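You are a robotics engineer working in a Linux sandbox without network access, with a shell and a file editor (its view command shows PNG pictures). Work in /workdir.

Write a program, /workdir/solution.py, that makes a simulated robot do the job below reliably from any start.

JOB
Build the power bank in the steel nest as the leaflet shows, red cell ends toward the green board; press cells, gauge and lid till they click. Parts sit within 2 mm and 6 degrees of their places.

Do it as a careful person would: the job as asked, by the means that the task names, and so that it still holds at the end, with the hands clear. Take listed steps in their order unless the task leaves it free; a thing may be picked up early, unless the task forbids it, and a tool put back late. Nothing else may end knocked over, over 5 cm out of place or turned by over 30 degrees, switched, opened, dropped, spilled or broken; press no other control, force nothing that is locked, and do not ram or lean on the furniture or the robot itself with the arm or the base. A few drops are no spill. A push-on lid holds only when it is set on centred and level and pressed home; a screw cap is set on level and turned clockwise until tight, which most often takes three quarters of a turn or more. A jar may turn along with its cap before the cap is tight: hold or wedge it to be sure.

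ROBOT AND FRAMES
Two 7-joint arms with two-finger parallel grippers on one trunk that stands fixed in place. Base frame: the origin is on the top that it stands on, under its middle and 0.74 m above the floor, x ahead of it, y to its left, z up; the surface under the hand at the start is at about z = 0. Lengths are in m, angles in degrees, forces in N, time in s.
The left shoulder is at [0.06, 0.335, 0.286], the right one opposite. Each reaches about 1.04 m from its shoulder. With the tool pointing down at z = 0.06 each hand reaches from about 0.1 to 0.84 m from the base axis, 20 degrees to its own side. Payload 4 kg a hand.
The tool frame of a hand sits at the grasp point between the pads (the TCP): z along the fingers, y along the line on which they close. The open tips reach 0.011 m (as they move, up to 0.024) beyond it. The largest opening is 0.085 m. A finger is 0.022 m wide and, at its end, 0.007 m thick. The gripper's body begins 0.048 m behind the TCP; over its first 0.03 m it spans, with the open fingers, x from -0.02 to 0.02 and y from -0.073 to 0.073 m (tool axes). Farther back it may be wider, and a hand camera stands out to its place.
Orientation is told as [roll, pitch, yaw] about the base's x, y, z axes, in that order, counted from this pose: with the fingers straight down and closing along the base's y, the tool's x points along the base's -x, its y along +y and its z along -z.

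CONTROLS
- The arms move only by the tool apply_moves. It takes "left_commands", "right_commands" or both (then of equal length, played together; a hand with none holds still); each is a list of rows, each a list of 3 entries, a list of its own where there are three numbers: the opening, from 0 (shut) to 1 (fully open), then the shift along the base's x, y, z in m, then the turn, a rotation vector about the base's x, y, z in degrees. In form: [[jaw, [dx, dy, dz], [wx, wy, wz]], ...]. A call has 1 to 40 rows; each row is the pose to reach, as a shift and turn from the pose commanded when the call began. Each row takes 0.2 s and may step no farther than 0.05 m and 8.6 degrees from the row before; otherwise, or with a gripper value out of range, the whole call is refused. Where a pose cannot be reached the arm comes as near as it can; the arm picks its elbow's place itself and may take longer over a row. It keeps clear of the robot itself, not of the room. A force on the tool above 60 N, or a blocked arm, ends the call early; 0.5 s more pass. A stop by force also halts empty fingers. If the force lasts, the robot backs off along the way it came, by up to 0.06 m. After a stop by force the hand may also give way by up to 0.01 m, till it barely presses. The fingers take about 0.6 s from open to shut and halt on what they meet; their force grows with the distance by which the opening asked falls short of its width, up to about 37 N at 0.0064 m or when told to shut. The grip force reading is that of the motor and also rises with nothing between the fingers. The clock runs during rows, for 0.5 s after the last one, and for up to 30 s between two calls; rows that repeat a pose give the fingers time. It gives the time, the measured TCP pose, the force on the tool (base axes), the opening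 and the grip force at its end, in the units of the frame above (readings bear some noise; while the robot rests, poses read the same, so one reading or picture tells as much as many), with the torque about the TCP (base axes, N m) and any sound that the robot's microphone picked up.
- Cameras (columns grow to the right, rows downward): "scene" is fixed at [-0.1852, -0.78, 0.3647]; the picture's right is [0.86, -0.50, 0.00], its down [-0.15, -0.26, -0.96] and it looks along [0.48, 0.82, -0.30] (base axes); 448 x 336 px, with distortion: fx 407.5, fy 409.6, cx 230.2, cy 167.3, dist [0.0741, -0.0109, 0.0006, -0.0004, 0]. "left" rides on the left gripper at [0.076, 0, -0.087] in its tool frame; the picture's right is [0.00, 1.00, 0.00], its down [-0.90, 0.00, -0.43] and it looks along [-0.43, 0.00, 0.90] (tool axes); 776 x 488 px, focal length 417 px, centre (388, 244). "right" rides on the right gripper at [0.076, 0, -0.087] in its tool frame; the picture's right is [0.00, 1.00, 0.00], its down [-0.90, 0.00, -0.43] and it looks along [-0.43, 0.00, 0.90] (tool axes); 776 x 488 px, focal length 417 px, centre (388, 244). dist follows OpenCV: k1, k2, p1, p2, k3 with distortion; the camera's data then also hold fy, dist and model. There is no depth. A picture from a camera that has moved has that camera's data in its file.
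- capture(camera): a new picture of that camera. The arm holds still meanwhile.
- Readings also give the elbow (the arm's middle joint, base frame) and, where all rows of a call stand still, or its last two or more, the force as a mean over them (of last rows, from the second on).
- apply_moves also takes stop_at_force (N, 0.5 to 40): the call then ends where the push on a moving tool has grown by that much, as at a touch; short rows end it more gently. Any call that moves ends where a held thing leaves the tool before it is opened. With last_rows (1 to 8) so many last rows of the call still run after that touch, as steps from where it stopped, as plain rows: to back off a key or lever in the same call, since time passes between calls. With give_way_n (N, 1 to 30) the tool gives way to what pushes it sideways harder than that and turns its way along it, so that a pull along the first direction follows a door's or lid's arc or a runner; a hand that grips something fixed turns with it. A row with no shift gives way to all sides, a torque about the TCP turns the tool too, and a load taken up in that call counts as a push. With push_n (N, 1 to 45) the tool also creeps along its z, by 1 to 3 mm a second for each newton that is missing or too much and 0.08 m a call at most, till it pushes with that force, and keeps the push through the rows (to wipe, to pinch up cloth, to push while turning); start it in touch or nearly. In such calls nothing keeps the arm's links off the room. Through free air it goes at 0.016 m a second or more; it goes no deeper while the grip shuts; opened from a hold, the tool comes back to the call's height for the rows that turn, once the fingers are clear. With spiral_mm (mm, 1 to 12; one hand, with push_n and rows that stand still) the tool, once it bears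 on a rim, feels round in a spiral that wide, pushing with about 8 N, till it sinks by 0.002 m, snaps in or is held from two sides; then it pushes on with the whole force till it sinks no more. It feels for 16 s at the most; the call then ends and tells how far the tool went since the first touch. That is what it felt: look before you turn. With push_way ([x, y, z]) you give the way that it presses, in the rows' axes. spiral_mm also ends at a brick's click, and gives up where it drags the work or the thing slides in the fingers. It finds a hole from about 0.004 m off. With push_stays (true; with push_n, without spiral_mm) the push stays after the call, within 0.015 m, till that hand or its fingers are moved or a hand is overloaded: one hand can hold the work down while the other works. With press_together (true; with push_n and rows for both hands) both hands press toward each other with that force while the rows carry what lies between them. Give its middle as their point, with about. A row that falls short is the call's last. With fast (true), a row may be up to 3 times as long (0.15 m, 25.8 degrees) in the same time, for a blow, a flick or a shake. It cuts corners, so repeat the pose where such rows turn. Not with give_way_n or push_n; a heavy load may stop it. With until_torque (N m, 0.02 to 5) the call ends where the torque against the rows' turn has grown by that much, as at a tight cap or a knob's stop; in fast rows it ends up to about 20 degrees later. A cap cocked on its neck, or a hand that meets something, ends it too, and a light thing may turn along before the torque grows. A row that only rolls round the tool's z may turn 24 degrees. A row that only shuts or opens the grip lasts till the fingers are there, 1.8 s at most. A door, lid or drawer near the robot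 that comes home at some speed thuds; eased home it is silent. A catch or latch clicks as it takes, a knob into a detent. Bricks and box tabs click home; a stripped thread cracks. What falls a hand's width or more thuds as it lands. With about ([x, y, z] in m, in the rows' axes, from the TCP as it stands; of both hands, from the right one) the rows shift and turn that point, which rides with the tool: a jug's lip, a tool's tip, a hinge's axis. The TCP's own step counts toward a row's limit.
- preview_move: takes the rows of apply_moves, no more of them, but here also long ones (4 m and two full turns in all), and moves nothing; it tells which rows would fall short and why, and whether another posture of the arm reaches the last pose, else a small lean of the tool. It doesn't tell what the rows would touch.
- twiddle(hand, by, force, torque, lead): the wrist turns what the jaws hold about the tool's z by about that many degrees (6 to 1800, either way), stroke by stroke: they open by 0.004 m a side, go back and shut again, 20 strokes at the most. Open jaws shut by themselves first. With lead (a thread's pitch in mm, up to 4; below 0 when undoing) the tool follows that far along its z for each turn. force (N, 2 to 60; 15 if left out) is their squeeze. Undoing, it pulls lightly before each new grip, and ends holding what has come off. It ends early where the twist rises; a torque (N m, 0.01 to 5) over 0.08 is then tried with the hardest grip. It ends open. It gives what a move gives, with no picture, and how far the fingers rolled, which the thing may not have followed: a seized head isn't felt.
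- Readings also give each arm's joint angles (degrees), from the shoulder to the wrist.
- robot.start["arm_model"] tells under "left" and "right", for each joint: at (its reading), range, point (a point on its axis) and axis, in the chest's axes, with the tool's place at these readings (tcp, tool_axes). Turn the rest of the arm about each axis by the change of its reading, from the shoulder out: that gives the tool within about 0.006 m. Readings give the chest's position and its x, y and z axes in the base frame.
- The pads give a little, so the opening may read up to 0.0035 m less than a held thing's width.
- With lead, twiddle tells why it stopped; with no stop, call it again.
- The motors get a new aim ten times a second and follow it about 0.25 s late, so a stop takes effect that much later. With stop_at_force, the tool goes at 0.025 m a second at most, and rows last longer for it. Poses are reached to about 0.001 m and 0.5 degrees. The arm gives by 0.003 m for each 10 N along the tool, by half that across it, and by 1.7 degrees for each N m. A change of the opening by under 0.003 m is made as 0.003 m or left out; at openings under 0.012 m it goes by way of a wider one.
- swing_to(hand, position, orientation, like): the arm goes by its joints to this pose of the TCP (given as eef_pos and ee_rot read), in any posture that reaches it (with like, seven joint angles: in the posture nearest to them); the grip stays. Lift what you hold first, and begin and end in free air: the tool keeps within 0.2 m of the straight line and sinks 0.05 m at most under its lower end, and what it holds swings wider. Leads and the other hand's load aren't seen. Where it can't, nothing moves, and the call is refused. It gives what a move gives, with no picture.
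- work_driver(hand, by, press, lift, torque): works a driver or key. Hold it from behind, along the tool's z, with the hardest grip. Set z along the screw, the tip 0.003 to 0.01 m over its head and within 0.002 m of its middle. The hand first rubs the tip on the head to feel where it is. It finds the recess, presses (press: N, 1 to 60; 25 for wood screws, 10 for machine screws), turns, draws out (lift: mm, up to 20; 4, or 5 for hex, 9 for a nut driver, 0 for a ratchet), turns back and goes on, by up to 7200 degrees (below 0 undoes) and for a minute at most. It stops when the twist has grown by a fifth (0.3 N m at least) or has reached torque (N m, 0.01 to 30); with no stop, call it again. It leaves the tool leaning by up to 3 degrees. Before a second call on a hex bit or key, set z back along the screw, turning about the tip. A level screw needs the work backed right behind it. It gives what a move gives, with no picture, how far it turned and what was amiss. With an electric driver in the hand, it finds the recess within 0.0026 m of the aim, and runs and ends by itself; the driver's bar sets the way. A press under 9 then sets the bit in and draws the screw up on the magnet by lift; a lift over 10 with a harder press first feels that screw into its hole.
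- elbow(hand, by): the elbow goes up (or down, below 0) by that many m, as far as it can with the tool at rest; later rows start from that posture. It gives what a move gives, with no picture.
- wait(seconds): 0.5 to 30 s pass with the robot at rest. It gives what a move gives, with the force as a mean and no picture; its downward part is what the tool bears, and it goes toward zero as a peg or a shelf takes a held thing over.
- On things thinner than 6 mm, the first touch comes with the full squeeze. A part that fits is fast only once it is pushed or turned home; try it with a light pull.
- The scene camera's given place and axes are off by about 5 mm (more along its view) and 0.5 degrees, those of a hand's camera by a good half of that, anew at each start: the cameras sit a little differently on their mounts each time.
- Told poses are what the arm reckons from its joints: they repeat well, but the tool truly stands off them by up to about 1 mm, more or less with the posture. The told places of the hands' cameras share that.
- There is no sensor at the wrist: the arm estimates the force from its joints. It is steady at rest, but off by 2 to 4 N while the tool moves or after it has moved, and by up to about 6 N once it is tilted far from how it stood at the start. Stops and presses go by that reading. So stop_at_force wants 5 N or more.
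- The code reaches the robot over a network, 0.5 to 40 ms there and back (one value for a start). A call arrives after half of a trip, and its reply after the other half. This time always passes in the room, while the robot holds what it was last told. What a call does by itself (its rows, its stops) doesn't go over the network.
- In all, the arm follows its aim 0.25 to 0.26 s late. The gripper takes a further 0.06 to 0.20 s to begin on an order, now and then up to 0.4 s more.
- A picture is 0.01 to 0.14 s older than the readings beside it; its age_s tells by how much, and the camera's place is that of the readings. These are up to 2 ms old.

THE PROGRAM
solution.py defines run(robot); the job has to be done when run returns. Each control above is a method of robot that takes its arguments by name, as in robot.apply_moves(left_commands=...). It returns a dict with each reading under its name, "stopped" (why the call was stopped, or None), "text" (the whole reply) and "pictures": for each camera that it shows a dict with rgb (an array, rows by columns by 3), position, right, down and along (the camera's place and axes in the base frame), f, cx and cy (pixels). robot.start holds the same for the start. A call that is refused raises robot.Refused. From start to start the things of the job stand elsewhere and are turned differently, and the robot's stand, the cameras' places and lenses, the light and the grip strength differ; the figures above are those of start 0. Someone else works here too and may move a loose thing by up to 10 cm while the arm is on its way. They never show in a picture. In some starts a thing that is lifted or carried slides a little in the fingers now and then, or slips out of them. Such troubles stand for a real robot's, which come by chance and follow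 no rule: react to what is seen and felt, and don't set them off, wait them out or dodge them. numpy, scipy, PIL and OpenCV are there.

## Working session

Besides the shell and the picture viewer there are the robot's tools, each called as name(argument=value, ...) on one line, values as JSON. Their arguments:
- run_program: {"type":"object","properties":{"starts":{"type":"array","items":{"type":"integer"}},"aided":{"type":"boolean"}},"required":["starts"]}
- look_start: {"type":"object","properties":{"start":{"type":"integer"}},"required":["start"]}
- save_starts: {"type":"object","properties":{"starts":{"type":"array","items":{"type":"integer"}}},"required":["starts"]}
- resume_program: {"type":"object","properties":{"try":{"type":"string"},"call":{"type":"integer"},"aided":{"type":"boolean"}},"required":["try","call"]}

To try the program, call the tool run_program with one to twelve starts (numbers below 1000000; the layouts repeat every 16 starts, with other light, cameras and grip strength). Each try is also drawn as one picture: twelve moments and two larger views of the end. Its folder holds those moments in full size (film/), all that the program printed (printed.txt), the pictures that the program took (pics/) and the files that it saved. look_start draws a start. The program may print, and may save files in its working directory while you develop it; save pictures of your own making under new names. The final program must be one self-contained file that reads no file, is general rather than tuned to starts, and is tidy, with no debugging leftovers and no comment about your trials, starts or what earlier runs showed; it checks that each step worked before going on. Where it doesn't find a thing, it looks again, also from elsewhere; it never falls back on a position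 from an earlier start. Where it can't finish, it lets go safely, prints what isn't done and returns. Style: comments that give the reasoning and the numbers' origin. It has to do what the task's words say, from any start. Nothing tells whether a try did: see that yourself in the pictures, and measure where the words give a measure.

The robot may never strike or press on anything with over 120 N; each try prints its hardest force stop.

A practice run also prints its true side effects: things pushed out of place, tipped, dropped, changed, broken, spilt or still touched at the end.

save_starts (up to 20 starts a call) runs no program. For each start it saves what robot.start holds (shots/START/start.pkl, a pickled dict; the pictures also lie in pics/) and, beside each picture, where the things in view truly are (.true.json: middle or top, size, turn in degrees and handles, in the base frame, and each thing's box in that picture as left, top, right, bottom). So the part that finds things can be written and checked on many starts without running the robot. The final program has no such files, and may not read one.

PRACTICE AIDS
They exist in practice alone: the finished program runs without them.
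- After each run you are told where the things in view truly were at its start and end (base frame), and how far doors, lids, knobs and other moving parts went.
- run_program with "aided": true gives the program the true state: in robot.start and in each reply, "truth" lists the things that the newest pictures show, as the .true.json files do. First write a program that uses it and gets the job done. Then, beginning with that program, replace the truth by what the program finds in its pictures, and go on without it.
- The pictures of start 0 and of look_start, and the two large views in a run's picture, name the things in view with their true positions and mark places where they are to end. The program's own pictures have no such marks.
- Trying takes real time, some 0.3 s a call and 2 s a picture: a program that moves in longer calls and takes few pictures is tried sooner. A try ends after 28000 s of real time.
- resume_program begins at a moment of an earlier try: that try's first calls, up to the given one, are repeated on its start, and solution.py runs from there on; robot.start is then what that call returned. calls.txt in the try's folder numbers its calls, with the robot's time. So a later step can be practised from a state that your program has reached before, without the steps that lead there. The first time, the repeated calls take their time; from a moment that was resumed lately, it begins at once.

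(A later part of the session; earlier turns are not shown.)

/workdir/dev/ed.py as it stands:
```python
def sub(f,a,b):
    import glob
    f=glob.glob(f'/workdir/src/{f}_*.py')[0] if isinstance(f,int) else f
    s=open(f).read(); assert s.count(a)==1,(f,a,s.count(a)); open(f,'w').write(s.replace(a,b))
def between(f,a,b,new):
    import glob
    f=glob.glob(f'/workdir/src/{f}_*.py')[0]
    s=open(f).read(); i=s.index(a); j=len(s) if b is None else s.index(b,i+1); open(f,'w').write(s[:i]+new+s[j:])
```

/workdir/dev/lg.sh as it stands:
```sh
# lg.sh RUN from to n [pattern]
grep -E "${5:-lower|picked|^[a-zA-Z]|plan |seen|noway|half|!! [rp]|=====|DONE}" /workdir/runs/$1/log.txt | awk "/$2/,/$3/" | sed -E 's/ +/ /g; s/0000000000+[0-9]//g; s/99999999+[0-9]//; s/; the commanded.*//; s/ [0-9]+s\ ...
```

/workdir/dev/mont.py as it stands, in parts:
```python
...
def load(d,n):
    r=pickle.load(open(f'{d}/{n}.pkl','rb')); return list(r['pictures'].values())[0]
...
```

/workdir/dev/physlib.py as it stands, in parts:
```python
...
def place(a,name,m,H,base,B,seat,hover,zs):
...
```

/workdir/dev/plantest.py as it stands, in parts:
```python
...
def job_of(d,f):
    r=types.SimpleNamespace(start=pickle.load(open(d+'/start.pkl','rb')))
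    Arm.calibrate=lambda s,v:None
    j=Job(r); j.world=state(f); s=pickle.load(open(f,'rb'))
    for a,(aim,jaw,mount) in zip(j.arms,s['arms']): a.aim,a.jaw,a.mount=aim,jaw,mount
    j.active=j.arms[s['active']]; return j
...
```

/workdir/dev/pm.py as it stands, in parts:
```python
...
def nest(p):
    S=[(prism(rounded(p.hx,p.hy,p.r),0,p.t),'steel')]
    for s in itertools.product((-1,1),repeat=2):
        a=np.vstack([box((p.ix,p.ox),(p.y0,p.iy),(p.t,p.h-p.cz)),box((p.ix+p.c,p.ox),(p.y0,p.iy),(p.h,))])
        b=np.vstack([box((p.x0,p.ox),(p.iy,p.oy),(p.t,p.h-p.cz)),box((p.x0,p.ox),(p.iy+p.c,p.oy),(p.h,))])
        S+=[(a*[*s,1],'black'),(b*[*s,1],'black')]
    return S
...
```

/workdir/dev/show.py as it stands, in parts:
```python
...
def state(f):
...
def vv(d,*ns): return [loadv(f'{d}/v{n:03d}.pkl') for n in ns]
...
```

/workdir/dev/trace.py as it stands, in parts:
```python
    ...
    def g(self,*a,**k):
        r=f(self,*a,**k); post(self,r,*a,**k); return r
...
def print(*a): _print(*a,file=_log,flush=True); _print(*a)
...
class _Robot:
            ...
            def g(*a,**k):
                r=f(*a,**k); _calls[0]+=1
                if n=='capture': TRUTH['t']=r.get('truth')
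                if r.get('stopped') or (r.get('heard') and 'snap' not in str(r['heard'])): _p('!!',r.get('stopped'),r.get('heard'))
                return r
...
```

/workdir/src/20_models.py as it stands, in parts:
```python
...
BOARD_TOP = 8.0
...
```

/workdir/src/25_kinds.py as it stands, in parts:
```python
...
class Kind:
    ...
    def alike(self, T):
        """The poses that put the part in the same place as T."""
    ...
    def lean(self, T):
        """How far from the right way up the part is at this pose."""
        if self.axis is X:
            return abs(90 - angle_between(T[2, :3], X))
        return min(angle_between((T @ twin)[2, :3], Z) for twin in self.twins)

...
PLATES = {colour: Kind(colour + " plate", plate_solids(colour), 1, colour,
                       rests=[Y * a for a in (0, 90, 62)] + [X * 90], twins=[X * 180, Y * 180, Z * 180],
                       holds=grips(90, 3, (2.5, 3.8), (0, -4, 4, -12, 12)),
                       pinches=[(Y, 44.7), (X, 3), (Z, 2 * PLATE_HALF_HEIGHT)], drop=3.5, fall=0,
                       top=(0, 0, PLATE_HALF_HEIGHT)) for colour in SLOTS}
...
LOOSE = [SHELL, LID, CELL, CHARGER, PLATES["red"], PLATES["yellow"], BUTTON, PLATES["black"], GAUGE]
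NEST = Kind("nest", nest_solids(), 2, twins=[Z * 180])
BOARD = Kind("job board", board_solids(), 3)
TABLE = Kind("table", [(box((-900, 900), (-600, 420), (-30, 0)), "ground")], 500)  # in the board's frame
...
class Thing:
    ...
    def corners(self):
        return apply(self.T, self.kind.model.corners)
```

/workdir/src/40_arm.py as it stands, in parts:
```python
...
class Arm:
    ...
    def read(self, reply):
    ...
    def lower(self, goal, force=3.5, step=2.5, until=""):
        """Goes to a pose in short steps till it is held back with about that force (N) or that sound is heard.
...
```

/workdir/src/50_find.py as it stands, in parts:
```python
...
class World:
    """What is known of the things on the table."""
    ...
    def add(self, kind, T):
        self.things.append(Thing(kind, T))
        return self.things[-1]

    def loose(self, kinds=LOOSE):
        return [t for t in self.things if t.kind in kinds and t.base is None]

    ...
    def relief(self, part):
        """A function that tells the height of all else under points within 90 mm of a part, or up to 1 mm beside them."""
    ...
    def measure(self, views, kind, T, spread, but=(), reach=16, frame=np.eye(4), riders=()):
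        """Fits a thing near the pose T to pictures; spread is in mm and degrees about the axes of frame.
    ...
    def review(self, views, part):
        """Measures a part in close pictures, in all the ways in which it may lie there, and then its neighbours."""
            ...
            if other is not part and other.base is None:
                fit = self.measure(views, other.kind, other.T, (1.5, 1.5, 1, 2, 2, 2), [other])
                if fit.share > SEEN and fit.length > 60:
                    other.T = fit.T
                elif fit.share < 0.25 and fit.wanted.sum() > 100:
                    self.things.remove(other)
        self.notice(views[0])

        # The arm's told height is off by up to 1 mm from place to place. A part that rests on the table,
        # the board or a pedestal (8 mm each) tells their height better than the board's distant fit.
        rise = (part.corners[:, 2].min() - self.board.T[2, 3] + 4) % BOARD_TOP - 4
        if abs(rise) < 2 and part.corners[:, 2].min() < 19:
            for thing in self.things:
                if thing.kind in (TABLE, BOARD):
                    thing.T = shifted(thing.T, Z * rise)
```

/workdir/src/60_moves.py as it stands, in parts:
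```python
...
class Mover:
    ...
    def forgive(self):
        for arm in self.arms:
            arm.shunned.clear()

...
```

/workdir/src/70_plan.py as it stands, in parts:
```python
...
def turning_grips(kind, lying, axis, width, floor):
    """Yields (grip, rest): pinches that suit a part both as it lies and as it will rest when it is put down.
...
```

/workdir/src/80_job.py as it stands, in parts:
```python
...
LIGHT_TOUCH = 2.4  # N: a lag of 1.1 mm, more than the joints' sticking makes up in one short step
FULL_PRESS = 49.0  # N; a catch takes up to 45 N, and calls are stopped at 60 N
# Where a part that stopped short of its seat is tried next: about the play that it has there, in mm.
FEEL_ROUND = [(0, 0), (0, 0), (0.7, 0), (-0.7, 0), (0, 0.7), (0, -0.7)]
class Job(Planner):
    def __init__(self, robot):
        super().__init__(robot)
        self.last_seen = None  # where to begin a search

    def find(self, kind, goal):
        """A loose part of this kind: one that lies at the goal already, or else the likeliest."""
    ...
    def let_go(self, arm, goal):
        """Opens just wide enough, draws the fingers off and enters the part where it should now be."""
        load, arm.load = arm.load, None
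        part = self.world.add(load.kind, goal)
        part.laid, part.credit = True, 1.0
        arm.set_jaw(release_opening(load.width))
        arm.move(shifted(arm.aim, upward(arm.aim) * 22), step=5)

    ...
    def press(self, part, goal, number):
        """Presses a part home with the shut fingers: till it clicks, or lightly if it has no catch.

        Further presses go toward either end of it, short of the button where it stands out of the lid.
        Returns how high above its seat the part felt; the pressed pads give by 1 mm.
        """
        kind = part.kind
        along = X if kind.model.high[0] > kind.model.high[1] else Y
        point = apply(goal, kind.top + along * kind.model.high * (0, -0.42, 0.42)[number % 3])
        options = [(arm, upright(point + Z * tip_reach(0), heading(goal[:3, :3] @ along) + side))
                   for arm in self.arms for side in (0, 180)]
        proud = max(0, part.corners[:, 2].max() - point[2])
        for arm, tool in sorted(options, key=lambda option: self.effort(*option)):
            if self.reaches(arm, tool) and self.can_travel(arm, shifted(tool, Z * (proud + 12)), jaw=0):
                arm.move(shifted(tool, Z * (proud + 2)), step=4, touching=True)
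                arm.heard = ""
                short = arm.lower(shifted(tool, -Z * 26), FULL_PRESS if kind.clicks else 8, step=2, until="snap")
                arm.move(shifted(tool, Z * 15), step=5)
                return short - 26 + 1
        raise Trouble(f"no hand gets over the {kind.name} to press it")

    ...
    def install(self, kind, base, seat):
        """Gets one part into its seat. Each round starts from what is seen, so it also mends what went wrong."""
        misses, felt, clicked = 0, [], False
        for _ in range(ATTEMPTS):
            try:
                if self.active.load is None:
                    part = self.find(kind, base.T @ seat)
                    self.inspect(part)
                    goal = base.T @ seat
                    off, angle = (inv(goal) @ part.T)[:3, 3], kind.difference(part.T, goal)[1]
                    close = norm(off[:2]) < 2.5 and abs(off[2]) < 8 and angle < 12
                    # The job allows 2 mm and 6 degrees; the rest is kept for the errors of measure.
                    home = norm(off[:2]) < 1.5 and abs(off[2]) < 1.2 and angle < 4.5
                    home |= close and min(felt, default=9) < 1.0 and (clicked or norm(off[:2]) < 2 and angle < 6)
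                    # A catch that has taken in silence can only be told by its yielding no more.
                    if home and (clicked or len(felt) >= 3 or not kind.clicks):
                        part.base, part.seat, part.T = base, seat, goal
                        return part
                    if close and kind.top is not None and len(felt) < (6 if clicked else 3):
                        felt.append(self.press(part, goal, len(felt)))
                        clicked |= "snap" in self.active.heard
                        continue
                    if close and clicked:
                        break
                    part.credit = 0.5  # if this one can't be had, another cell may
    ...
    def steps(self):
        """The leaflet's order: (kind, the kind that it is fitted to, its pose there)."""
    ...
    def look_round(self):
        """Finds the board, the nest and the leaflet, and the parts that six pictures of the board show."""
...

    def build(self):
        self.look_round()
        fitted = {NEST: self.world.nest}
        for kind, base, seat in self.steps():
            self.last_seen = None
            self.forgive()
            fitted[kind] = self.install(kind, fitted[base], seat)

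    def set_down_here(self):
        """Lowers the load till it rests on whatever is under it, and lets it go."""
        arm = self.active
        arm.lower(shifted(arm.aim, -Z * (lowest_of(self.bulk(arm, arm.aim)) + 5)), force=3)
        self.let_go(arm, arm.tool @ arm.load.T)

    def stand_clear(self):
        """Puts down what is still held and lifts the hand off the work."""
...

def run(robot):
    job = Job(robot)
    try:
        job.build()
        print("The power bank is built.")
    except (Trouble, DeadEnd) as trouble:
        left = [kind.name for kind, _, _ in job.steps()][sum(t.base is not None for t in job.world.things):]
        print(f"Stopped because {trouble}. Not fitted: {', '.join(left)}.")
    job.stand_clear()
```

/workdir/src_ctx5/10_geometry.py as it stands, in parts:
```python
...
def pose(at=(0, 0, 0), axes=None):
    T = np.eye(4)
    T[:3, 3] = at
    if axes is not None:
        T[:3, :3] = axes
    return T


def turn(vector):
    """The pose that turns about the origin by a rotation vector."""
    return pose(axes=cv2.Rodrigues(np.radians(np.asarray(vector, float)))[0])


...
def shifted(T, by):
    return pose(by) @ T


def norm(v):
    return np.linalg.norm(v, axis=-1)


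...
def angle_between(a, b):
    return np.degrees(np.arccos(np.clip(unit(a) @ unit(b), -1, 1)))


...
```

```bash
cd /workdir; cat src/60_moves.py src/70_plan.py
```

```text
# ------------------------------------------------------------- getting about

TRAVEL_HEIGHT = 50.0  # for the lowest point of hand and load; the finished power bank stands 42 mm high
LOOK_SLANT = 17.0  # from the vertical: the middle of what an upright hand's camera sees beside the fingers
SWEEP = np.array([8, 5, 4, 4, 3, 3, 2])  # about how many mm a degree of each joint moves the hand's edges
ROOM = (585.0, 410.0)  # the two walls stand about this far to the left of the board's middle and behind it


def upright(at, yaw):
    return pose(at) @ turn(Z * yaw) @ pose(axes=FINGERS_DOWN)


def yaw_of(tool):
    return heading(tool[:3, 1]) - 90


def lowest_of(bodies):
    return min(apply(T, model.corners)[:, 2].min() for model, T in bodies)


def lifted(bodies, tool, height, way=Z):
    """The tool's pose, shifted if need be so that all of these bodies are above that height."""
    return shifted(tool, way * max(0, height - lowest_of(bodies)) / way[2])


class Route:
    """The (pose, joint angles) between which an arm swings, its goal and the balls that it sweeps."""

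    def __init__(self, stops, goal, balls):
        self.stops, self.goal, self.balls = stops, goal, balls


class Mover:
    """Takes the hands about without meeting the things, the walls or each other, and has them look round."""

    def __init__(self, robot):
        self.arms = [Arm(robot, side) for side in ("left", "right")]
        self.active = self.arms[0]
        self.world = World()

    def bulk(self, arm, tool, jaw=None):
        load = [] if arm.load is None else [(arm.load.kind.model, tool @ arm.load.T)]
        return hand_bulk(tool, max(arm.jaw, arm.opening) if jaw is None else jaw) + load

    def in_room(self, balls):
        if self.world.board is None:
            return True
        local = apply(inv(self.world.board.T), balls)
        return (local[:, :2] * [-1, 1] + 55 < ROOM).all()

    def keeps_off(self, bodies, gap, only=None):
        """Whether these bodies leave that gap to the things; the stand's shape has its own gap built in."""
        stand = self.world.stand
        return self.world.clearance(bodies, [stand], only) > gap and self.world.clearance(bodies, only=[STAND]) > 0

    def reaches(self, arm, tool, opening=FULLY_OPEN):
        """Whether the arm can take that pose, with room for the hand beside the leaflet and the stand."""
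        joints = arm.posture(tool)
        return (joints is not None and self.in_room(arm.balls(joints))
                and all(norm(change_between(tool, T)) > 22 for T in arm.shunned)
                and self.keeps_off(hand_bulk(tool, opening), 8, [LEAFLET]))

    def route(self, arm, goal, jaw=None, avoid=None):
        """The lowest clear way to a pose, or None: straight up, a swing across and straight down.

        Where the hand would meet the stand or the leaflet as it turns, it does so nearer to the board's middle.
        """
        ending, board = arm.posture(goal), self.world.board
        ways = [(extra, 0) for extra in (0, 15, 35, 60, 90, 140, 220)]
        ways += [(extra, inward) for inward in (0.5, 1) for extra in (30, 90, 160) if board]
        for extra, inward in () if ending is None else ways:
            tools = [lifted(self.bulk(arm, T, jaw), T, TRAVEL_HEIGHT + extra) for T in (arm.aim, goal)]
            if inward:
                tools[1:1] = [shifted(T, inward * (board.T - T)[:3, 3] * [1, 1, 0]) for T in tools]
            stops = [(T, arm.solve(T, arm.joints if k < len(tools) / 2 else ending)) for k, T in enumerate(tools)]
            if any(joints is None for _, joints in stops):
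                continue
            postures = np.vstack([np.linspace(a, b, int(np.abs((b - a) * SWEEP).sum() / 25) + 2)[1:]
                                  for (_, a), (_, b) in zip(stops, stops[1:])])
            balls = np.vstack([arm.balls(joints) for joints in [stops[0][1], *postures, ending]])
            bulks = (self.bulk(arm, arm.forward(joints)[0], jaw) for joints in postures)
            # Before the leaflet is known, the swing mustn't sag much under its ends either.
            height = TRAVEL_HEIGHT - 3 if board else min(arm.aim[2, 3], goal[2, 3]) - 25
            if (self.in_room(balls) and (avoid is None or cdist(balls, avoid).min() > 115)
                    and all(lowest_of(bulk) > height and self.keeps_off(bulk, 5) for bulk in bulks)):
                return Route(stops, goal, balls)
        return None

    def go_along(self, arm, route, jaw=None):
        """The fingers only move to a new opening once they are up, and close before the swing."""
        start = route.stops[0][0]
        if start[2, 3] > arm.aim[2, 3] + 1:
            arm.move(start, step=20)
        if jaw is not None and jaw < arm.jaw:
            arm.set_jaw(jaw)
        for stop in route.stops[1:]:
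            arm.swing(*stop)
        arm.jaw = arm.jaw if jaw is None else jaw
        arm.move(route.goal, step=15)

    def make_way(self, idle, swept, busy):
        """Parks the idle arm high up, close to its shoulder and as far as can be from where the other will go.

        Till the board tells where the walls are, it only draws back along the line on which it stands.
        """
        present = cdist(idle.balls(idle.joints), swept).min()
        if present > 150:
            return True
        bearings = [heading(idle.aim[:3, 3] - idle.shoulder)] if self.world.board is None else range(-75, 90, 15)
        options = []
        for bearing, out, twist in itertools.product(bearings, (270, 400), (0, 90, 180, 270)):
            goal = upright((*apply(pose(idle.shoulder) @ turn(Z * bearing), out * X)[:2], 470), bearing + twist)
            if self.reaches(idle, goal):
                joints = idle.posture(goal)
                gap = cdist(idle.balls(joints), swept).min()
                options.append((min(gap, 230) - 0.3 * out - 0.1 * np.abs(joints - idle.joints).sum(), gap, goal))
        for _, gap, goal in sorted(options, key=lambda option: -option[0])[:16]:
            route = gap > max(115, present + 5) and self.route(idle, goal, avoid=busy.balls(busy.joints))
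            if route:
                self.go_along(idle, route)
                return True
        return present > 115

    def can_travel(self, arm, goal, jaw=None):
        """Takes an arm to a pose if there is a clear way, and tells whether there was."""
        route = self.route(arm, goal, jaw)
        arm.shunned.append(goal)
        if not (route and self.make_way(self.arms[arm is self.arms[0]], route.balls, arm)):
            return False
        self.active = arm
        self.go_along(arm, route, jaw)
        arm.shunned.pop()
        return True

    def travel(self, arm, goal, jaw=None):
        if not self.can_travel(arm, goal, jaw):
            raise Trouble(f"the {arm.side} arm has no clear way")

    def forgive(self):
        for arm in self.arms:
            arm.shunned.clear()

    def effort(self, arm, tool):
        """A rough price of getting to a pose: the turn of the hand, and a change of arms."""
        return 0.012 * abs(wrapped(yaw_of(tool) - yaw_of(arm.aim))) + 2 * (arm is not self.active)

    def look_at(self, point, height, across=None, asides=(0,)):
        """Pictures of a point from that far above it, one for each step aside; none if they can't be had.

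        across is the heading along which they should be wide. Where there is no room above the point,
        the hand leans toward the board's middle.
        """
        options = []
        arms = self.arms if self.active.load is None else [self.active]
        leans = (0,) if self.world.board is None else (0, 15, 30)
        for arm, twist, lean in itertools.product(arms, range(0, 360, 30), leans):
            yaw = (yaw_of(arm.aim) if across is None else across + 90) + twist
            back = np.tan(np.radians(LOOK_SLANT)) * height
            toward = heading(self.world.board.T[:3, 3] - point) if lean else 0
            frame = pose(point) @ turn(apply(turn(Z * toward), Y * lean))
            tools = [frame @ upright(Z * height, yaw) @ pose(back * X + aside * Y - CAMERA_MOUNT[:3, 3])
                     for aside in asides]
            tools = [lifted(hand_bulk(T, FULLY_OPEN), T, TRAVEL_HEIGHT, frame[:3, 2]) for T in tools]
            tools.sort(key=lambda T: norm((T - arm.aim)[:3, 3]))
            askew = 0 if across is None else 6 * abs(np.sin(np.radians(twist)))
            options.append((self.effort(arm, tools[0]) + askew + 0.4 * lean, arm, tools))
        for _, arm, tools in sorted(options, key=lambda option: option[0]):
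            if all(self.reaches(arm, tool) for tool in tools):
                jaw = FULLY_OPEN if arm.load is None else None
                views = [arm.look() for tool in tools if self.can_travel(arm, tool, jaw)]
                if len(views) == len(tools):
                    return views
        return []

    def find_workplace(self):
        """Looks between the robot and where its hands wait, from above the leaflet's top (265 mm).

        The cell cradles alone fit the board either way round, so the nest has to be found on it too.
        """
        views = [arm.open_views[0] for arm in self.arms]
        ahead = turn(Z * heading(sum(arm.tool[:3, 3] for arm in self.arms)))
        for arm in self.arms:
            arm.move(shifted(arm.aim, Z * max(0, 310 - arm.aim[2, 3])), step=30)
        for spot in ((310, 0), (310, 170), (310, -170), (420, 0), (220, 0), (400, 280), (400, -280)):
            views += self.look_at(apply(ahead, (*spot, 0)), 400, heading(ahead[:3, 1]))
            if self.world.find_board(views) and self.world.find_nest(views):
                return
            self.world = World()
        raise Trouble("the nest wasn't found")

    def survey(self, near=None):
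        """Yields pictures all over the board and the table round it, again and again from other sides."""
        board = self.world.board.T
        if near is not None:
            for twist in (0, 90):
                yield from self.look_at(near * [1, 1, 0], 260, yaw_of(self.active.aim) + 90 + twist)
        rounds = [(0, [(x, y) for x, ys in ((-230, (70, -110)), (0, (-110, 70)), (230, (70, -110))) for y in ys]),
                  (90, [(x, y) for y, way in ((20, 1), (-190, -1)) for x in (-390, -130, 130, 390)[::way]]),
                  (45, [(x, y) for x in (-420, -210, 0, 210, 420) for y in (110, -60, -230)])]
        for twist, spots in rounds:
            spots = [apply(board, (*spot, 0)) for spot in spots]
            for spot in spots if near is None else sorted(spots, key=lambda s: norm(s - near)):
                yield from self.look_at(spot, 290, heading(board[:3, 0]) + twist)


# ------------------------------------------------------------ choosing a grip

SQUEEZE = 3.0  # mm under a part's width: about 20 N; squeezed harder, the pads ride up off a low part
LEAST_OPENING = 12.0  # to get to a smaller one the fingers first open wider
DETOUR = 14.0  # the price of putting a part down for a new grip: more than that of any second choice
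# Points on the underside of a finger that stands 2.5 mm off a part: across the pad, outward, and up from its tip.
FINGER_UNDERSIDE = np.vstack([box(np.linspace(-11, 11, 5), (0, 5, 10), (0,)), box((-11, 11), (0, 5, 10), (8, 16, 26)),
                              box((-7.5, 0, 7.5), (16,), (7, 18))])


def upward(tool):
    """The steepest way along which the pads slide off what is between them."""
    return unit(Z - tool[:3, 1] * tool[2, 1])


def release_opening(width):
    return max(LEAST_OPENING, width + 4)


def overhang(kind, rest, tool, width):
    """How far the pads reach below a part that rests so; tool is in the part's frame. They touch as if square."""
    pads = apply(rest @ tool, box((-11, 11), (-width / 2, width / 2), (tip_reach(width),)))
    return apply(rest, kind.model.corners)[:, 2].min() - pads[:, 2].min()


def turning_grips(kind, lying, axis, width, floor):
    """Yields (grip, rest): pinches that suit a part both as it lies and as it will rest when it is put down.

    The part may be turned about the line between the pads, by a quarter turn at the most; then the hand
    leans to one side before and to the other after it. Without a turn, a lean keeps the hand off the
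    leaflet and the stand. The pads should cover much of the part, but one of their corners is low each
    time, so a small part has to be let go a little above the board. floor tells the height under points.
    """
    model = kind.model
    frame = pose(axis * (model.low + model.high) / 2) @ turn(np.cross(Y, axis) * 90)
    up = (lying @ frame)[2, :3]
    if abs(up[1]) > 0.45:
        return
    now = np.degrees(np.arctan2(up[0], up[2]))
    grid = box(np.arange(-45, 45, 0.6), (0,), np.arange(-45, 45, 0.6))
    contact = grid[model.depth_inside(apply(frame, grid + Y * (width / 2 - 0.3))) > 0]
    plenty = max(1, len(contact) * 0.6 ** 2 / 40)  # 40 mm2 of a face are as good as all of it
    spots = contact.mean(0) + box(np.arange(-20, 20, 0.5), (0,), np.arange(-20, 20, 0.5))
    contact = np.random.default_rng(0).permutation(contact)[:120]
    fingers = np.vstack([(FINGER_UNDERSIDE + Y * width / 2) * [1, side, 1] for side in (-1, 1)])
    for then in (a for a in (0, 90, -90, 180, -180) if abs(now - a) < 115):
        rest = turn(Y * -then) @ inv(frame)
        extent, left = np.ptp(apply(rest, model.corners), axis=0), kind.lean(rest)
        if left > kind.lean(lying) + 45 or (left > 45 and extent.argmax() == 2):  # it isn't stood on end
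            continue
        for lean in (0, -10, 10, -16, 16) if abs(now - then) > 45 else (0, -13, 13, -26, 26, -38, 38):
            tilt = (now + then) / 2 + lean
            points = apply(lying @ frame, spots[:, None] + apply(turn(Y * tilt), fingers))
            gap = (points[..., 2] - floor(points)).min(1)
            fall = np.maximum(0, overhang(kind, rest, Grip(frame, width, tilt).tool, width)
                              - spots @ (rest @ frame)[2, :3] + 0.8)
            fit = (gap > -0.2) & (fall <= (kind.fall if left < 45 else LOW_FALL))
            # Heights are seen to about 1.2 mm; tips that start on the floor are rid of that error.
            grounded = gap[fit] < 0.5
            on_pad = (contact - spots[fit, None]) @ turn(Y * tilt)[:3, :3]
            depth = np.minimum(11 - np.abs(on_pad[..., 0]), on_pad[..., 2]) - 1.2 * ~grounded[:, None]
            cover = np.minimum(3, plenty * np.clip(depth, 0, 3).mean(1))
            price = (2 / (cover + 1e-6) ** 1.5 + 0.5 * grounded + 0.1 * fall[fit] + 0.03 * abs(lean)
                     + 0.02 * norm(spots[fit] - contact.mean(0)))
            if fit.any() and cover.max() > 0.16:
                best = price.argmin()
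                for side in (1, -1):
                    tips = frame @ pose(spots[fit][best]) @ turn(Z * (90 - 90 * side))
                    yield Grip(tips, width, side * tilt, price[best] + 2 * DETOUR * left / 90, grounded[best]), rest


class Plan:
    """How to take a part, and where to put it down for a new grip if it can't go straight to its seat."""

    def __init__(self, arm, grip, lying, opening, rest, stage):
        self.arm, self.grip, self.lying, self.opening, self.rest, self.stage = arm, grip, lying, opening, rest, stage


class Planner(Mover):
    def approach(self, part, tool, width):
        """The price of the tightness round a grip, and the opening with which to go down to it."""
        closed = self.world.clearance(hand_bulk(tool, width), [part])
        options = []
        for spare in (14, 9, 5):
            opening = max(LEAST_OPENING, width + spare)
            gap = min([closed] + [self.world.clearance(hand_bulk(shifted(tool, upward(tool) * up), opening), [part])
                                  for up in (0, 8, 18)])
            # A slight overlap may be an error of measure, and the hand feels its way down anyway.
            price = np.inf if gap < -1.5 else 1.5 * max(0, 2 - gap) + 12 * max(0, -gap)
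            options.append((price + 0.25 * (14 - spare), opening))
            if gap > 2 or closed < -1.5:
                break
        return min(options)

    def release_height(self, load, goal):
        """How far above its seat a part must be let go for the fingers to open freely; None if that is too far."""
        height = 0.0
        while height < load.kind.drop + 0.2:
            tool = shifted(goal, Z * height) @ inv(load.T)
            gap = min(self.world.clearance(hand_bulk(tool, opening))
                      for opening in (load.width, release_opening(load.width)))
            if gap > 0.3:
                return height
            height += 0.4 - gap
        return None

    def has_room(self, arm, tool, opening):
        return (self.reaches(arm, tool) and self.reaches(arm, shifted(tool, Z * 40))
                and self.world.clearance(hand_bulk(shifted(tool, Z * 5), opening)) > 3)

    def free_place(self, arm, load, rest, start):
        """A pose on the bare board at which this hand can put its load down.

        If the part won't be upright there, a hand must also have room to turn it further.
        """
        board, kind, model = self.world.board.T, load.kind, load.kind.model
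        taken = self.world.footprints()
        rest = shifted(rest, Z * (BOARD_TOP - apply(rest, model.corners)[:, 2].min()))
        fall = max(0, overhang(kind, rest, inv(load.T), load.width))
        sequels = {tuple(grip.tool[:3, :3].round(1).flat): grip for pinch in kind.pinches
                   for grip, after in turning_grips(kind, rest, *pinch, lambda _: BOARD_TOP)
                   if kind.lean(after) < kind.lean(rest) - 45}
        options = []
        for x, y, yaw in itertools.product(range(-240, 241, 20), range(-120, 121, 20), range(0, 360, 30)):
            T = board @ pose((x, y, 0)) @ turn(Z * yaw) @ rest
            room = taken.query(apply(T, model.points[::9])[:, :2])[0].min()
            if room > 16:
                tool = shifted(T, Z * fall) @ inv(load.T)
                options.append((0.01 * np.hypot(x, y) + 0.2 * max(0, 30 - room)
                                + 0.01 * abs(wrapped(yaw_of(tool) - yaw_of(start))), T, tool))
        for _, T, tool in sorted(options, key=lambda option: option[0])[:400]:
            if (self.has_room(arm, tool, load.width + 10) and self.world.clearance([(model, shifted(T, Z))]) > 0.5
                    and sum(self.has_room(other, T @ grip.tool, grip.width + 14) for grip in sequels.values()
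                            for other in self.arms) >= len(sequels) / 2):
                return T
        return None

    def ways(self, part, goal, direct):
        """Yields (price, arm, grip, lying, rest) for taking a part straight to its seat, or else to a free place."""
        kind = part.kind
        poses, floor = kind.alike(part.T), None if direct else self.world.relief(part)
        for lying in (T for T in poses if T[2, 2] > max(P[2, 2] for P in poses) - 0.9):
            # Of two ways round that look the same, the one nearer to the seat's is taken.
            spin = 0.02 * norm(turn_of(goal @ inv(lying))) * (kind is GAUGE)
            found = [(grip, None if direct else np.eye(4)) for grip in kind.holds if lying[2, 2] > 0.8 or not direct]
            if not direct:
                found += [way for pinch in kind.pinches for way in turning_grips(kind, lying, *pinch, floor)]
            for (grip, rest), arm in itertools.product(found, self.arms):
                tool = lying @ grip.tool
                if tool[2, 2] < -0.45 and abs(tool[2, 1]) < 0.6:
                    price = grip.penalty + spin + 6 * abs(tool[2, 1]) + self.effort(arm, tool)
                    if part.laid and not direct and abs(kind.lean(rest) - kind.lean(lying)) < 20:
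                        price += 2 * DETOUR  # it has been given room already
                    yield price + DETOUR * (not direct), arm, grip, lying, rest

    def plan(self, part, goal):
        """The cheapest way to get a part to its seat, or at least nearer to that; None if no grip fits."""
        best, least = None, np.inf
        for direct in (True, False):
            options = self.ways(part, goal, direct) if least > DETOUR else []
            for price, arm, grip, lying, rest in sorted(options, key=lambda option: option[0]):
                if price >= least:
                    break
                tool, load = lying @ grip.tool, Load(part.kind, inv(grip.tool), grip.width)
                if not all(self.reaches(arm, shifted(T, upward(T) * 38)) and arm.posture(T) is not None
                           for T in [tool] + direct * [goal @ grip.tool]):
                    continue
                tightness, opening = self.approach(part, tool, grip.width)
                if price + tightness < least:
                    stage = None if direct else self.free_place(arm, load, rest, tool)
                    if (self.release_height(load, goal) if direct else stage) is not None:
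                        best, least = Plan(arm, grip, lying, opening, rest, stage), price + tightness
        return best
```

```bash
cd /workdir; bash dev/lg.sh 036_start41 '===== red' 'DONE red' 50; echo; bash dev/lg.sh 036_start45 '===== red' 'DONE red' 30 "plan|picked|^[a-z]|noway|DONE|====="; bash dev/lg.sh 036_start45 '===== gauge' 'DONE gauge' 30
```

```text
[244 v33] ===== red plate
[252 v35] seen red plate at [ 157.3 -292.8 7. ]  left true-est [-0.3 -0.2 -0. ] yaw -24.0 tilt 90
[252 v35] plan None
[268 v35] lower {f2.4} short 0.39 F [0.7 0.3 0.8] 
[278 v35] lower {f5, s5} short -0.63 F [ 0.9 -1.3 -0.6] 
[279 v35] plan dragged left [ 151. -268. 7.] 20
[288 v37] seen red plate at [ 155. -294.4 7.4]  left true-est [ 0. -0.6 -0.4] yaw -11.0 tilt 90
[288 v37] plan left w 16.9 G pen 31.2 open 21.9 yaw -190 tilt 19 stage [212.91 36.14 12.55]
[303 v38] lower {f5, s5} short -0.11 F [-1.6 0.2 0.5] 
[313 v38] lower {f5, s1} short 1.76 lags [-0.1 -0. -0.1 0. 0.2 0.6 0.9 1.8] F [-3.3 -1.7 1.9] 
[315 v38] picked 17.3 -0.8
[324 v39] lower {f3, s4} short -0.4 F [-0.6 0.9 0.6] 
[334 v39] lower {f2.4, s0.7} short 1.89 lags [-0.4 0.2 -0. -0.5 0.3 -0.3 -0.1 0.6 1.2] F [-0.5 1. 4.5] 
[343 v41] seen red plate at [212. 35.8 10.4]  left true-est [ 0. 0.2 -0.4] yaw -35.0 tilt 90
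[343 v41] plan left w 16.9 G pen 47.2 open 30.9 yaw -120 tilt 0 stage [412.87 -83.93 12.51]
[353 v42] lower {f5, s5} short 0.05 F [-1.3 1. 1.5] 
[363 v42] lower {f5, s1} short 1.85 lags [-0.2 -0.1 0.8 0.9 0.7 0.5 0.9 1.8] F [-0.8 1. 0.8] 
[365 v42] picked 17.3 1.1
[374 v43] lower {f3, s4} short -0.35 F [-0.9 0.9 1.7] 
[383 v43] lower {f2.4, s0.7} short 2.54 lags [ 0.9 0.4 -0. 0.8 0.1 -0.1 0.6 1.2] F [-0.8 1.8 3.8] 
[392 v45] seen red plate at [412.6 -84.7 10.4]  left true-est [ 0.4 -0.3 -0.4] yaw -36.0 tilt 90
[392 v45] plan left w 16.9 G pen 47.2 open 30.9 yaw -150 tilt 0 stage [212.91 36.14 12.55]
[402 v46] lower {f5, s5} short -0.32 F [-1.1 0.7 0.6] 
[412 v46] lower {f5, s1} short 1.68 lags [ 0.9 0.6 0.5 0.4 0.4 -0. 0.8 1.7] F [-1.1 0.3 1.6] 
[414 v46] picked 16.8 -0.1
[423 v47] lower {f3, s4} short 0.89 F [0.7 0.7 0. ] 
[435 v47] lower {f2.4, s0.7} short 2.29 lags [-0.4 0.2 -0.2 -0.7 0. -0.4 -0.7 -0.1 0.3 1. 1.6] F [ 0.5 -0.6 2.6] 
[444 v49] seen red plate at [212.7 35.2 10.3]  left true-est [ 0.3 -0.2 -0.3] yaw -35.0 tilt 90
[444 v49] plan None
red plate: the fingers can't get at the red plate
[450 v51] seen red plate at [212.8 35.4 10.7]  left true-est [ 0.2 -0.4 -0.7] yaw -35.0 tilt 90
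[450 v51] plan left w 44.7 G pen 24.0 open 58.7 yaw -30 tilt 55 stage [392.88 -63.93 17.16]
[461 v52] lower {f5, s5} short 0.17 F [-3. 0. 3.4] 
[471 v52] lower {f5, s1} short 3.07 lags [-0. -0.1 1. 0.7 0.7 1.3 2.2 3.1] F [-2.9 -0.1 6.9] 
[473 v52] picked 45.1 -31.3
[482 v53] lower {f3, s4} short -0.52 F [0.1 2.1 0.2] 
[488 v53] lower {f2.4, s0.7} short 4.47 lags [ 0.5 -0.1 -0.1 0.6 1.2] F [0.5 2.5 1.5] 
[497 v55] seen red plate at [393.4 -64.5 16.8]  left true-est [ 0.6 -0.5 0.2] yaw -30.0 tilt 0
[497 v55] plan left w 3 pen 0 open 17 yaw 60 tilt 0 stage None
[507 v56] lower {f5, s5} short 0.19 F [-0.3 0.5 1. ] 
[509 v56] picked 3.2 -0.7
[523 v57] lower {f4} short 0.12 F [-0.5 0.4 1.4] 
[531 v59] seen red plate at [ 305.1 -116.6 25.9]  left true-est [-0.1 -0.4 0.1] yaw -90.0 tilt 0
[531 v59] DONE red plate

[201 v30] ===== red plate
[207 v32] plan right w 16.9 G pen 29.5 open 21.9 yaw -216 tilt 6 stage [ 213.27 -104.33 10.41]
[226 v33] picked 17.3 0.8
[250 v36] plan right w 44.7 G pen 16.9 open 58.7 yaw -179 tilt 61 stage [233.28 35.67 17.25]
[250 v36] noway right [ 196. -104. 67.] False
red plate: the right arm has no clear way
[256 v38] plan right w 44.7 G pen 16.8 open 58.7 yaw 1 tilt 61 stage [393.27 -64.34 17.06]
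[278 v39] picked 45.1 -30.4
[301 v42] plan right w 3 pen 0 open 17 yaw -90 tilt 0 stage None
[314 v43] picked 2.7 -1.3
[336 v46] DONE red plate
[598 v84] ===== gauge
gauge: the gauge isn't where it was
[610 v88] seen gauge at [ 288.1 -298.9 15.8]  left true-est [-0.1 -0.1 0.2] yaw -90.0 tilt 0
[610 v88] plan left w 20 pen 0 open 34 yaw -270 tilt 0 stage None
[620 v89] lower {f5, s5} short 0.05 F [-0.5 -0.7 -0.1] 
[622 v89] picked 20.0 -2.3
[633 v90] lower {f4} short 1.92 F [-0.8 -0.8 2.3] 
[641 v92] seen gauge at [ 298.6 -130.7 30. ]  left true-est [ 0.4 0.7 -0. ] yaw -92.0 tilt 0
[654 v92] lower (49.0,) {s2, 'until': 'snap'} short 24.35 F [-2.2 -0.4 2.9] snap
[661 v94] seen gauge at [ 298.4 -130.5 29.8]  left true-est [ 0.6 0.5 -0.8] yaw -92.0 tilt 0
[661 v94] DONE gauge
```

```bash
cd /workdir; cat dev/plantest.py; ls runs/036_start41 | grep -E "state|noway" | tr '\n' ' '; grep -E "^\[(343|392|444|450) " runs/036_start41/log.txt | cut -c1-200
```

```text
exec(open('/workdir/dev/show.py').read())
def job_of(d,f):
    r=types.SimpleNamespace(start=pickle.load(open(d+'/start.pkl','rb')))
    Arm.calibrate=lambda s,v:None
    j=Job(r); j.world=state(f); s=pickle.load(open(f,'rb'))
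    for a,(aim,jaw,mount) in zip(j.arms,s['arms']): a.aim,a.jaw,a.mount=aim,jaw,mount
    j.active=j.arms[s['active']]; return j
def say(j,part,goal):
    t=time.time()
    try:
        r=j.plan(part,goal)
        if r is None: raise Trouble('no grip')
        T=r.lying@r.grip.tool
        print(part.kind.name,apply(inv(j.world.board.T),part.T[:3,3]).round(),r.arm.side,'w',r.grip.width,'pen',round(r.grip.penalty,1),'open',r.opening,'yaw',round(yaw_of(T)),'tilt',round(angle_between(T[:3,2],-Z)),'stage',None if r.stage is None else (r.stage[:3,3].round(),round(angle_between(r.stage[:3,2],Z))),'tight',round(j.approach(part,T,r.grip.width)[0],1),f'{time.time()-t:.1f}s')
    except Trouble as e: print(part.kind.name,apply(inv(j.world.board.T),part.T[:3,3]).round(),e,f'{time.time()-t:.1f}s')
def why(j,part,goal,direct=True,n=12):
    for price,arm,grip,lying,rest in sorted(j.ways(part,goal,direct),key=lambda o:o[0])[:n]:
        T=lying@grip.tool; G=shifted(T,upward(T)*38); hb=hand_bulk(T,grip.width)
        hit=sorted((round(j.world.clearance(hb,[part],only=[t.kind]),1),t.kind.name) for t in j.world.things if t is not part)[:2]
        print(round(price,1),arm.side,'yaw',round(yaw_of(T)),'tilt',round(angle_between(T[:3,2],-Z)),'ik',arm.posture(T) is not None,arm.posture(goal@grip.tool) is not None,'room',round(j.world.clearance(hand_bulk(G,FULLY_OPEN),only=(LEAFLET,STAND)),1),'app',np.round(j.approach(part,T,grip.width),1),[(float(a),b) for a,b in hit])

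def whyroute(j,arm,goal):
    ending=arm.posture(goal); print('from',arm.aim[:3,3].round(),arm.joints.round(),'to',goal[:3,3].round(),None if ending is None else ending.round())
    for extra in (0,15,50,120,220):
        start,end=[lifted(j.bulk(arm,T),T,TRAVEL_HEIGHT+extra) for T in (arm.aim,goal)]
        first,last=arm.solve(start,arm.joints),arm.solve(end,ending)
        if first is None or last is None: print(extra,'ik',first,last); continue
        ps=np.linspace(first,last,int(np.abs((last-first)*SWEEP).sum()/25)+2); bulks=[j.bulk(arm,arm.forward(q)[0]) for q in ps]
        balls=np.vstack([arm.balls(q) for q in ps])
        print(extra,'room',j.in_room(balls),'low',round(min(lowest_of(b) for b in bulks[1:])),'stand',round(min(j.world.clearance(b,only=[STAND]) for b in bulks[1:])),'leaflet',round(min(j.world.clearance(b,only=[LEAFLET]) for b in bulks[1:])))
def noway(d,f):
    j=job_of(d,f); s=pickle.load(open(f,'rb'))
    for a,q in zip(j.arms,s['joints']): a.joints=q; a.opening=a.jaw
    if s['load']: j.active.load=Load(KINDS[s['load'][0]],*s['load'][1:])
    whyroute(j,j.active,s['goal']); return j,s['goal']
state0025.pkl state0065.pkl state0202.pkl state0244.pkl state0531.pkl state0586.pkl state0638.pkl state0695.pkl state0749.pkl state0787.pkl state0842.pkl state0878.pkl [343 v41 87s]    fits 1 [(752, 0.85, 92)]
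[343 v41 87s]    fits 7 [(752, 0.85, 92), (752, 0.85, 88), (750, 0.85, 91), (750, 0.85, 91), (750, 0.85, 87)]
[343 v41 88s] seen red plate at [212.   35.8  10.4] in nest [-100.01  -93.04    2.65] [-91.  -52.5 -90.5] left true-est [ 0.   0.2 -0.4] yaw -35.0 tilt 90
[343 v41 102s] plan left w 16.9 G pen 47.2 open 30.9 yaw -120 tilt 0 stage [412.87 -83.93  12.51]
[392 v45 102s]    fits 1 [(720, 0.82, 92)]
[392 v45 102s]    fits 8 [(720, 0.82, 88), (719, 0.82, 88), (718, 0.82, 91), (718, 0.82, 91), (718, 0.82, 87)]
[392 v45 103s] seen red plate at [412.6 -84.7  10.4] in nest [ 20.01 107.84   1.68] [-110.6  -29.9 -110.1] left true-est [ 0.4 -0.3 -0.4] yaw -36.0 tilt 90
[392 v45 108s] plan left w 16.9 G pen 47.2 open 30.9 yaw -150 tilt 0 stage [212.91  36.14  12.55]
[444 v49 108s]    fits 1 [(764, 0.86, 92)]
[444 v49 109s]    fits 8 [(765, 0.86, 92), (765, 0.86, 92), (763, 0.86, 92), (763, 0.86, 87), (763, 0.86, 92)]
[444 v49 109s] seen red plate at [212.7  35.2  10.3] in nest [-99.34 -92.35   2.54] [-91.2 -52.3 -90.8] left true-est [ 0.3 -0.2 -0.3] yaw -35.0 tilt 90
[444 v49 112s] plan None
[450 v51 113s]    fits 1 [(777, 0.86, 92)]
[450 v51 113s]    fits 6 [(778, 0.86, 92), (777, 0.86, 92), (777, 0.86, 87), (776, 0.86, 91), (776, 0.86, 87)]
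[450 v51 114s] seen red plate at [212.8  35.4  10.7] in nest [-99.62 -92.19   2.99] [-91.2 -52.3 -90.8] left true-est [ 0.2 -0.4 -0.7] yaw -35.0 tilt 90
[450 v51 118s] plan left w 44.7 G pen 24.0 open 58.7 yaw -30 tilt 55 stage [392.88 -63.93  17.16]
```

```bash
cd /workdir; export OMP_NUM_THREADS=1; cat > /tmp/c.py <<'E'
exec(open('/workdir/dev/plantest.py').read())
d='/workdir/runs/036_start41'
j=job_of(d,d+'/state0244.pkl'); w=j.world; kind=PLATES['red']
part=w.loose([kind])[0]
for ns,at in (((40,41),(212,35.8,10.4)),((44,45),(412.6,-84.7,10.4)),((48,49),(212.7,35.2,10.3)),((50,51),(212.8,35.4,10.7))):
    vs=vv(d,*ns); part.T=pose(at)@turn(Z*(-35+90))@turn(Y*90); part.laid=True
    w.review(vs,part)
    floor=w.relief(part)
    print(part.T[:3,3], 'lean',part.T[2,:3],'low',part.corners[:,2].min(),'board',w.board.T[2,3]+8,'floor',floor(part.T[:3,3]))
    for lying in kind.alike(part.T)[:2]:
        print([(round(g.penalty,1),round(angle_between((lying@g.tool)[:3,2],-Z))) for g,r in turning_grips(kind,lying,Y,44.7,floor) if kind.lean(r)<45][::2])
E
python3 /tmp/c.py
```

```text
[212.    35.83  10.39] lean [-1. -0. -0.] low 8.370660486956945 board 10.521450181228516 floor 10.555088520050049
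[]
[]
[412.6  -84.65  10.44] lean [-1.  0.  0.] low 8.428065558957643 board 10.521450181228516 floor 10.506212711334229
[]
[]
[212.69  35.16  10.28] lean [-1. -0. -0.] low 8.26114086397599 board 10.521450181228516 floor 10.555088520050049
[]
[]
[212.84  35.44  10.73] lean [-1. -0. -0.] low 8.716530503695047 board 8.716530503695047 floor 8.749961853027344
[(np.float64(24.0), 55), (np.float64(16.9), 61), (np.float64(23.9), 55), (np.float64(16.8), 61)]
[(np.float64(23.9), 55), (np.float64(16.8), 61), (np.float64(24.0), 55), (np.float64(16.9), 61)]
```

```bash
cd /workdir; export OMP_NUM_THREADS=1; cat > /tmp/c.py <<'E'
exec(open('/workdir/dev/show.py').read())
for d in sorted(glob.glob('/workdir/runs/03[456]_*')):
    out=[]
    for f in sorted(glob.glob(d+'/state*.pkl')):
        w=state(f); out.append(f"{w.board.T[2,3]:.1f}/{w.nest.T[2,3]-8:.1f}")
    print(d[-9:],' '.join(out))
E
python3 /tmp/c.py
```

```text
4_start16 -0.0/-0.9 -0.2/-0.3 1.9/-0.2 1.9/-0.2 2.0/-0.1 2.0/-0.3 2.2/-0.1 1.8/-0.3 1.6/-0.4 0.1/-0.1 -0.5/-0.3 -0.6/-0.2
4_start24 -0.6/-0.6 0.1/0.0 2.3/-0.2 2.2/0.2 1.9/0.1 2.4/0.1 2.2/-0.1 2.4/0.1 1.6/-0.5 1.0/-0.2 -0.7/-0.2 0.2/0.1
4_start27 -0.1/0.8 0.3/0.7 2.4/0.3 2.8/0.8 2.2/-0.0 2.4/-0.1 2.8/0.6 2.8/0.4 2.5/0.2 1.0/0.8 0.0/-0.0 0.3/0.3
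4_start28 0.5/0.5 0.1/-0.1 2.1/0.1 2.1/0.0 2.9/0.5 2.2/0.2 2.2/-0.2 2.4/0.2 2.6/0.4 0.9/0.8 0.6/0.5 0.0/0.8
4_start31 -0.3/0.2 -0.2/-0.2 1.5/-0.4 1.7/-0.2 -0.0/-0.0 2.2/-0.1 2.4/0.2 2.1/-0.2 2.3/0.0 0.5/-0.4 -0.2/-0.1 -0.8/-0.1
4_start38 -0.4/0.1 0.0/0.2 2.0/-0.4 1.9/-0.1 1.9/-0.2
5_start19 0.1/-0.4 0.4/0.5 1.7/0.0 2.4/0.1 2.7/0.2 2.0/-0.3 2.2/1.0 2.3/0.1 2.9/0.6 2.9/0.1 2.9/0.3 -0.1/0.0
5_start23 0.0/0.4 -0.2/0.1 2.6/-0.3 2.2/-0.2 1.7/-0.2 2.2/-0.1 2.3/-0.1 1.3/-0.8 -0.3/-0.3 0.1/-0.0 0.1/0.2 0.5/0.2
5_start25 -0.9/0.2 -0.3/0.3 1.1/0.4 2.6/0.5
5_start26 -0.1/-0.2 0.9/0.9 1.4/0.9 0.4/0.7 2.5/0.7 2.9/0.4 2.5/0.4 2.4/1.0 2.4/0.3 0.5/-0.3 0.0/0.3 0.4/-0.0
5_start29 -0.7/-0.5 -0.8/-0.4 -2.1/-0.8 -2.1/-0.5 1.5/-0.6 1.6/-0.6 2.5/-0.0 1.6/-0.5 1.7/-0.5 1.7/-0.6 1.7/-0.6 1.7/-0.9
5_start38 -0.2/-0.0 -0.0/0.1 1.7/-0.4 1.6/-0.2 2.6/-0.2 1.9/-0.5 2.1/0.0 1.9/-0.3 1.1/-1.0 -0.1/-0.3 0.1/-0.2 0.0/-0.1
6_start25 -1.0/0.4 -0.2/0.6
6_start41 -0.5/-1.3 0.5/0.9 1.1/0.2 2.5/0.4 1.5/-0.3 1.7/-0.6 1.8/-0.6 0.1/0.6 -0.0/0.4 0.9/-0.1 -0.4/-0.3 -0.2/-0.1
6_start45 -0.2/0.5 -0.3/0.1 2.9/0.3 2.3/0.3 2.3/0.3 2.0/-0.4 1.6/-0.4 2.7/0.5 2.8/0.6 2.8/0.4 2.8/0.3 2.8/0.2
```

```bash
cd /workdir; rm -rf src_ctx6; cp -r src src_ctx6; cat > /tmp/e.py <<'E'
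exec(open('/workdir/dev/ed.py').read())
between(50,"        # The arm's told height is off by up to 1 mm from place to place.",None,'''        # The arm's told height is off by up to 1 mm from place to place. A part that rests on the table
        # or the board tells their height there better than the nest does.
        level = self.nest.T[2, 3] - BOARD_TOP
        rises = part.corners[:, 2].min() - level - np.array([0, BOARD_TOP])
        level += rises[np.abs(rises) < 2].sum()
        for thing in self.things:
            if thing.kind in (TABLE, BOARD):
                thing.T = shifted(thing.T, Z * (level - thing.T[2, 3]))
''')
sub(50,'''    def loose(self, kinds=LOOSE):''','''    def expect(self, kind, T):
        """Enters a part where the robot has put it."""
        part = self.add(kind, T)
        part.laid, part.credit = True, 1.0

    def loose(self, kinds=LOOSE):''')
sub(80,'''        part = self.world.add(load.kind, goal)
        part.laid, part.credit = True, 1.0
''','''        self.world.expect(load.kind, goal)
''')
sub(80,'''FULL_PRESS = 49.0  # N; a catch takes up to 45 N, and calls are stopped at 60 N
''','''FIRM_PRESS = 22.0  # N, for a part without a catch; a plate that is wedged in its slot takes about 12 N
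FULL_PRESS = 49.0  # N; a catch takes up to 45 N, and calls are stopped at 60 N
''')
sub(80,'''till it clicks, or lightly if it has no catch.''','''till it clicks, or firmly if it has no catch.''')
sub(80,'''                short = arm.lower(shifted(tool, -Z * 26), FULL_PRESS if kind.clicks else 8, step=2, until="snap")
''','''                force = FULL_PRESS if kind.clicks else FIRM_PRESS
                short = arm.lower(shifted(tool, -Z * 26), force, step=2, until="snap")
''')
between(80,"                    close = norm(off[:2]) < 2.5","                        part.base, part.seat, part.T = base, seat, goal",'''                    aside, high = norm(off[:2]), abs(off[2])
                    close = aside < 2.5 and high < 8 and angle < 12
                    # The job allows 2 mm and 6 degrees; the rest is kept for the errors of measure.
                    home = aside < 1.5 and high < (1.4 if felt or kind.top is None else 0.8) and angle < 4.5
                    home |= close and min(felt, default=9) < 1.0 and (clicked or aside < 2 and angle < 6)
                    # A catch that has taken in silence can only be told by its yielding no more.
                    if home and (clicked or len(felt) >= 3 or not kind.clicks):
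''')
between(80,"    def build(self):","    def set_down_here",'''    def build(self):
        """Goes through the leaflet. The steps that have been begun before may be done already."""
        self.world = World()
        self.look_round()
        fitted = {NEST: self.world.nest}
        for number, (kind, base, seat) in enumerate(self.steps()):
            if number < self.begun:
                self.world.expect(kind, fitted[base].T @ seat)
            self.begun, self.last_seen = max(self.begun, number + 1), None
            self.forgive()
            fitted[kind] = self.install(kind, fitted[base], seat)

''')
sub(80,'''        self.last_seen = None  # where to begin a search
''','''        self.last_seen = None  # where to begin a search
        self.begun = 0  # how many of the leaflet's steps
''')
between(80,"def run(robot):",None,'''def run(robot):
    """After a dead end the job is taken up once more, from nothing but what is seen then."""
    job = Job(robot)
    for _ in range(2):
        try:
            job.build()
            return print("The power bank is built.")
        except DeadEnd as reason:
            print(f"Stopped because {reason}.")
        finally:
            job.stand_clear()
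    left = [kind.name for kind, _, _ in job.steps()][sum(t.base is not None for t in job.world.things):]
    print(f"Not fitted: {', '.join(left)}.")
''')
E
python3 /tmp/e.py; sed -n '/def install/,/def steps/p' src/80_job.py
```

```text
    def install(self, kind, base, seat):
        """Gets one part into its seat. Each round starts from what is seen, so it also mends what went wrong."""
        misses, felt, clicked = 0, [], False
        for _ in range(ATTEMPTS):
            try:
                if self.active.load is None:
                    part = self.find(kind, base.T @ seat)
                    self.inspect(part)
                    goal = base.T @ seat
                    off, angle = (inv(goal) @ part.T)[:3, 3], kind.difference(part.T, goal)[1]
                    aside, high = norm(off[:2]), abs(off[2])
                    close = aside < 2.5 and high < 8 and angle < 12
                    # The job allows 2 mm and 6 degrees; the rest is kept for the errors of measure.
                    home = aside < 1.5 and high < (1.4 if felt or kind.top is None else 0.8) and angle < 4.5
                    home |= close and min(felt, default=9) < 1.0 and (clicked or aside < 2 and angle < 6)
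                    # A catch that has taken in silence can only be told by its yielding no more.
                    if home and (clicked or len(felt) >= 3 or not kind.clicks):
                        part.base, part.seat, part.T = base, seat, goal
                        return part
                    if close and kind.top is not None and len(felt) < (6 if clicked else 3):
                        felt.append(self.press(part, goal, len(felt)))
                        clicked |= "snap" in self.active.heard
                        continue
                    if close and clicked:
                        break
                    part.credit = 0.5  # if this one can't be had, another cell may
                    plan = self.plan(part, goal)
                    if plan is None:
                        self.forgive()
                        self.nudge(part)
                        continue
                    self.pick(part, plan)
                    misses, felt, clicked = 0, [], False
                    if plan.stage is not None:
                        self.put_down(plan.stage)
                        continue
                if self.active.load.rest is not None or misses >= len(FEEL_ROUND):
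                    self.put_down()
                    continue
                misses += 1
                self.insert(base, seat, misses - 1)
                clicked = "snap" in self.active.heard
            except Trouble as trouble:
                print(f"{kind.name}: {trouble}")
                arm = self.active
                if arm.load is not None and not arm.holds():
                    arm.load, self.last_seen = None, arm.tool[:3, 3]
        raise DeadEnd(f"the {kind.name} couldn't be fitted")

    def steps(self):
```

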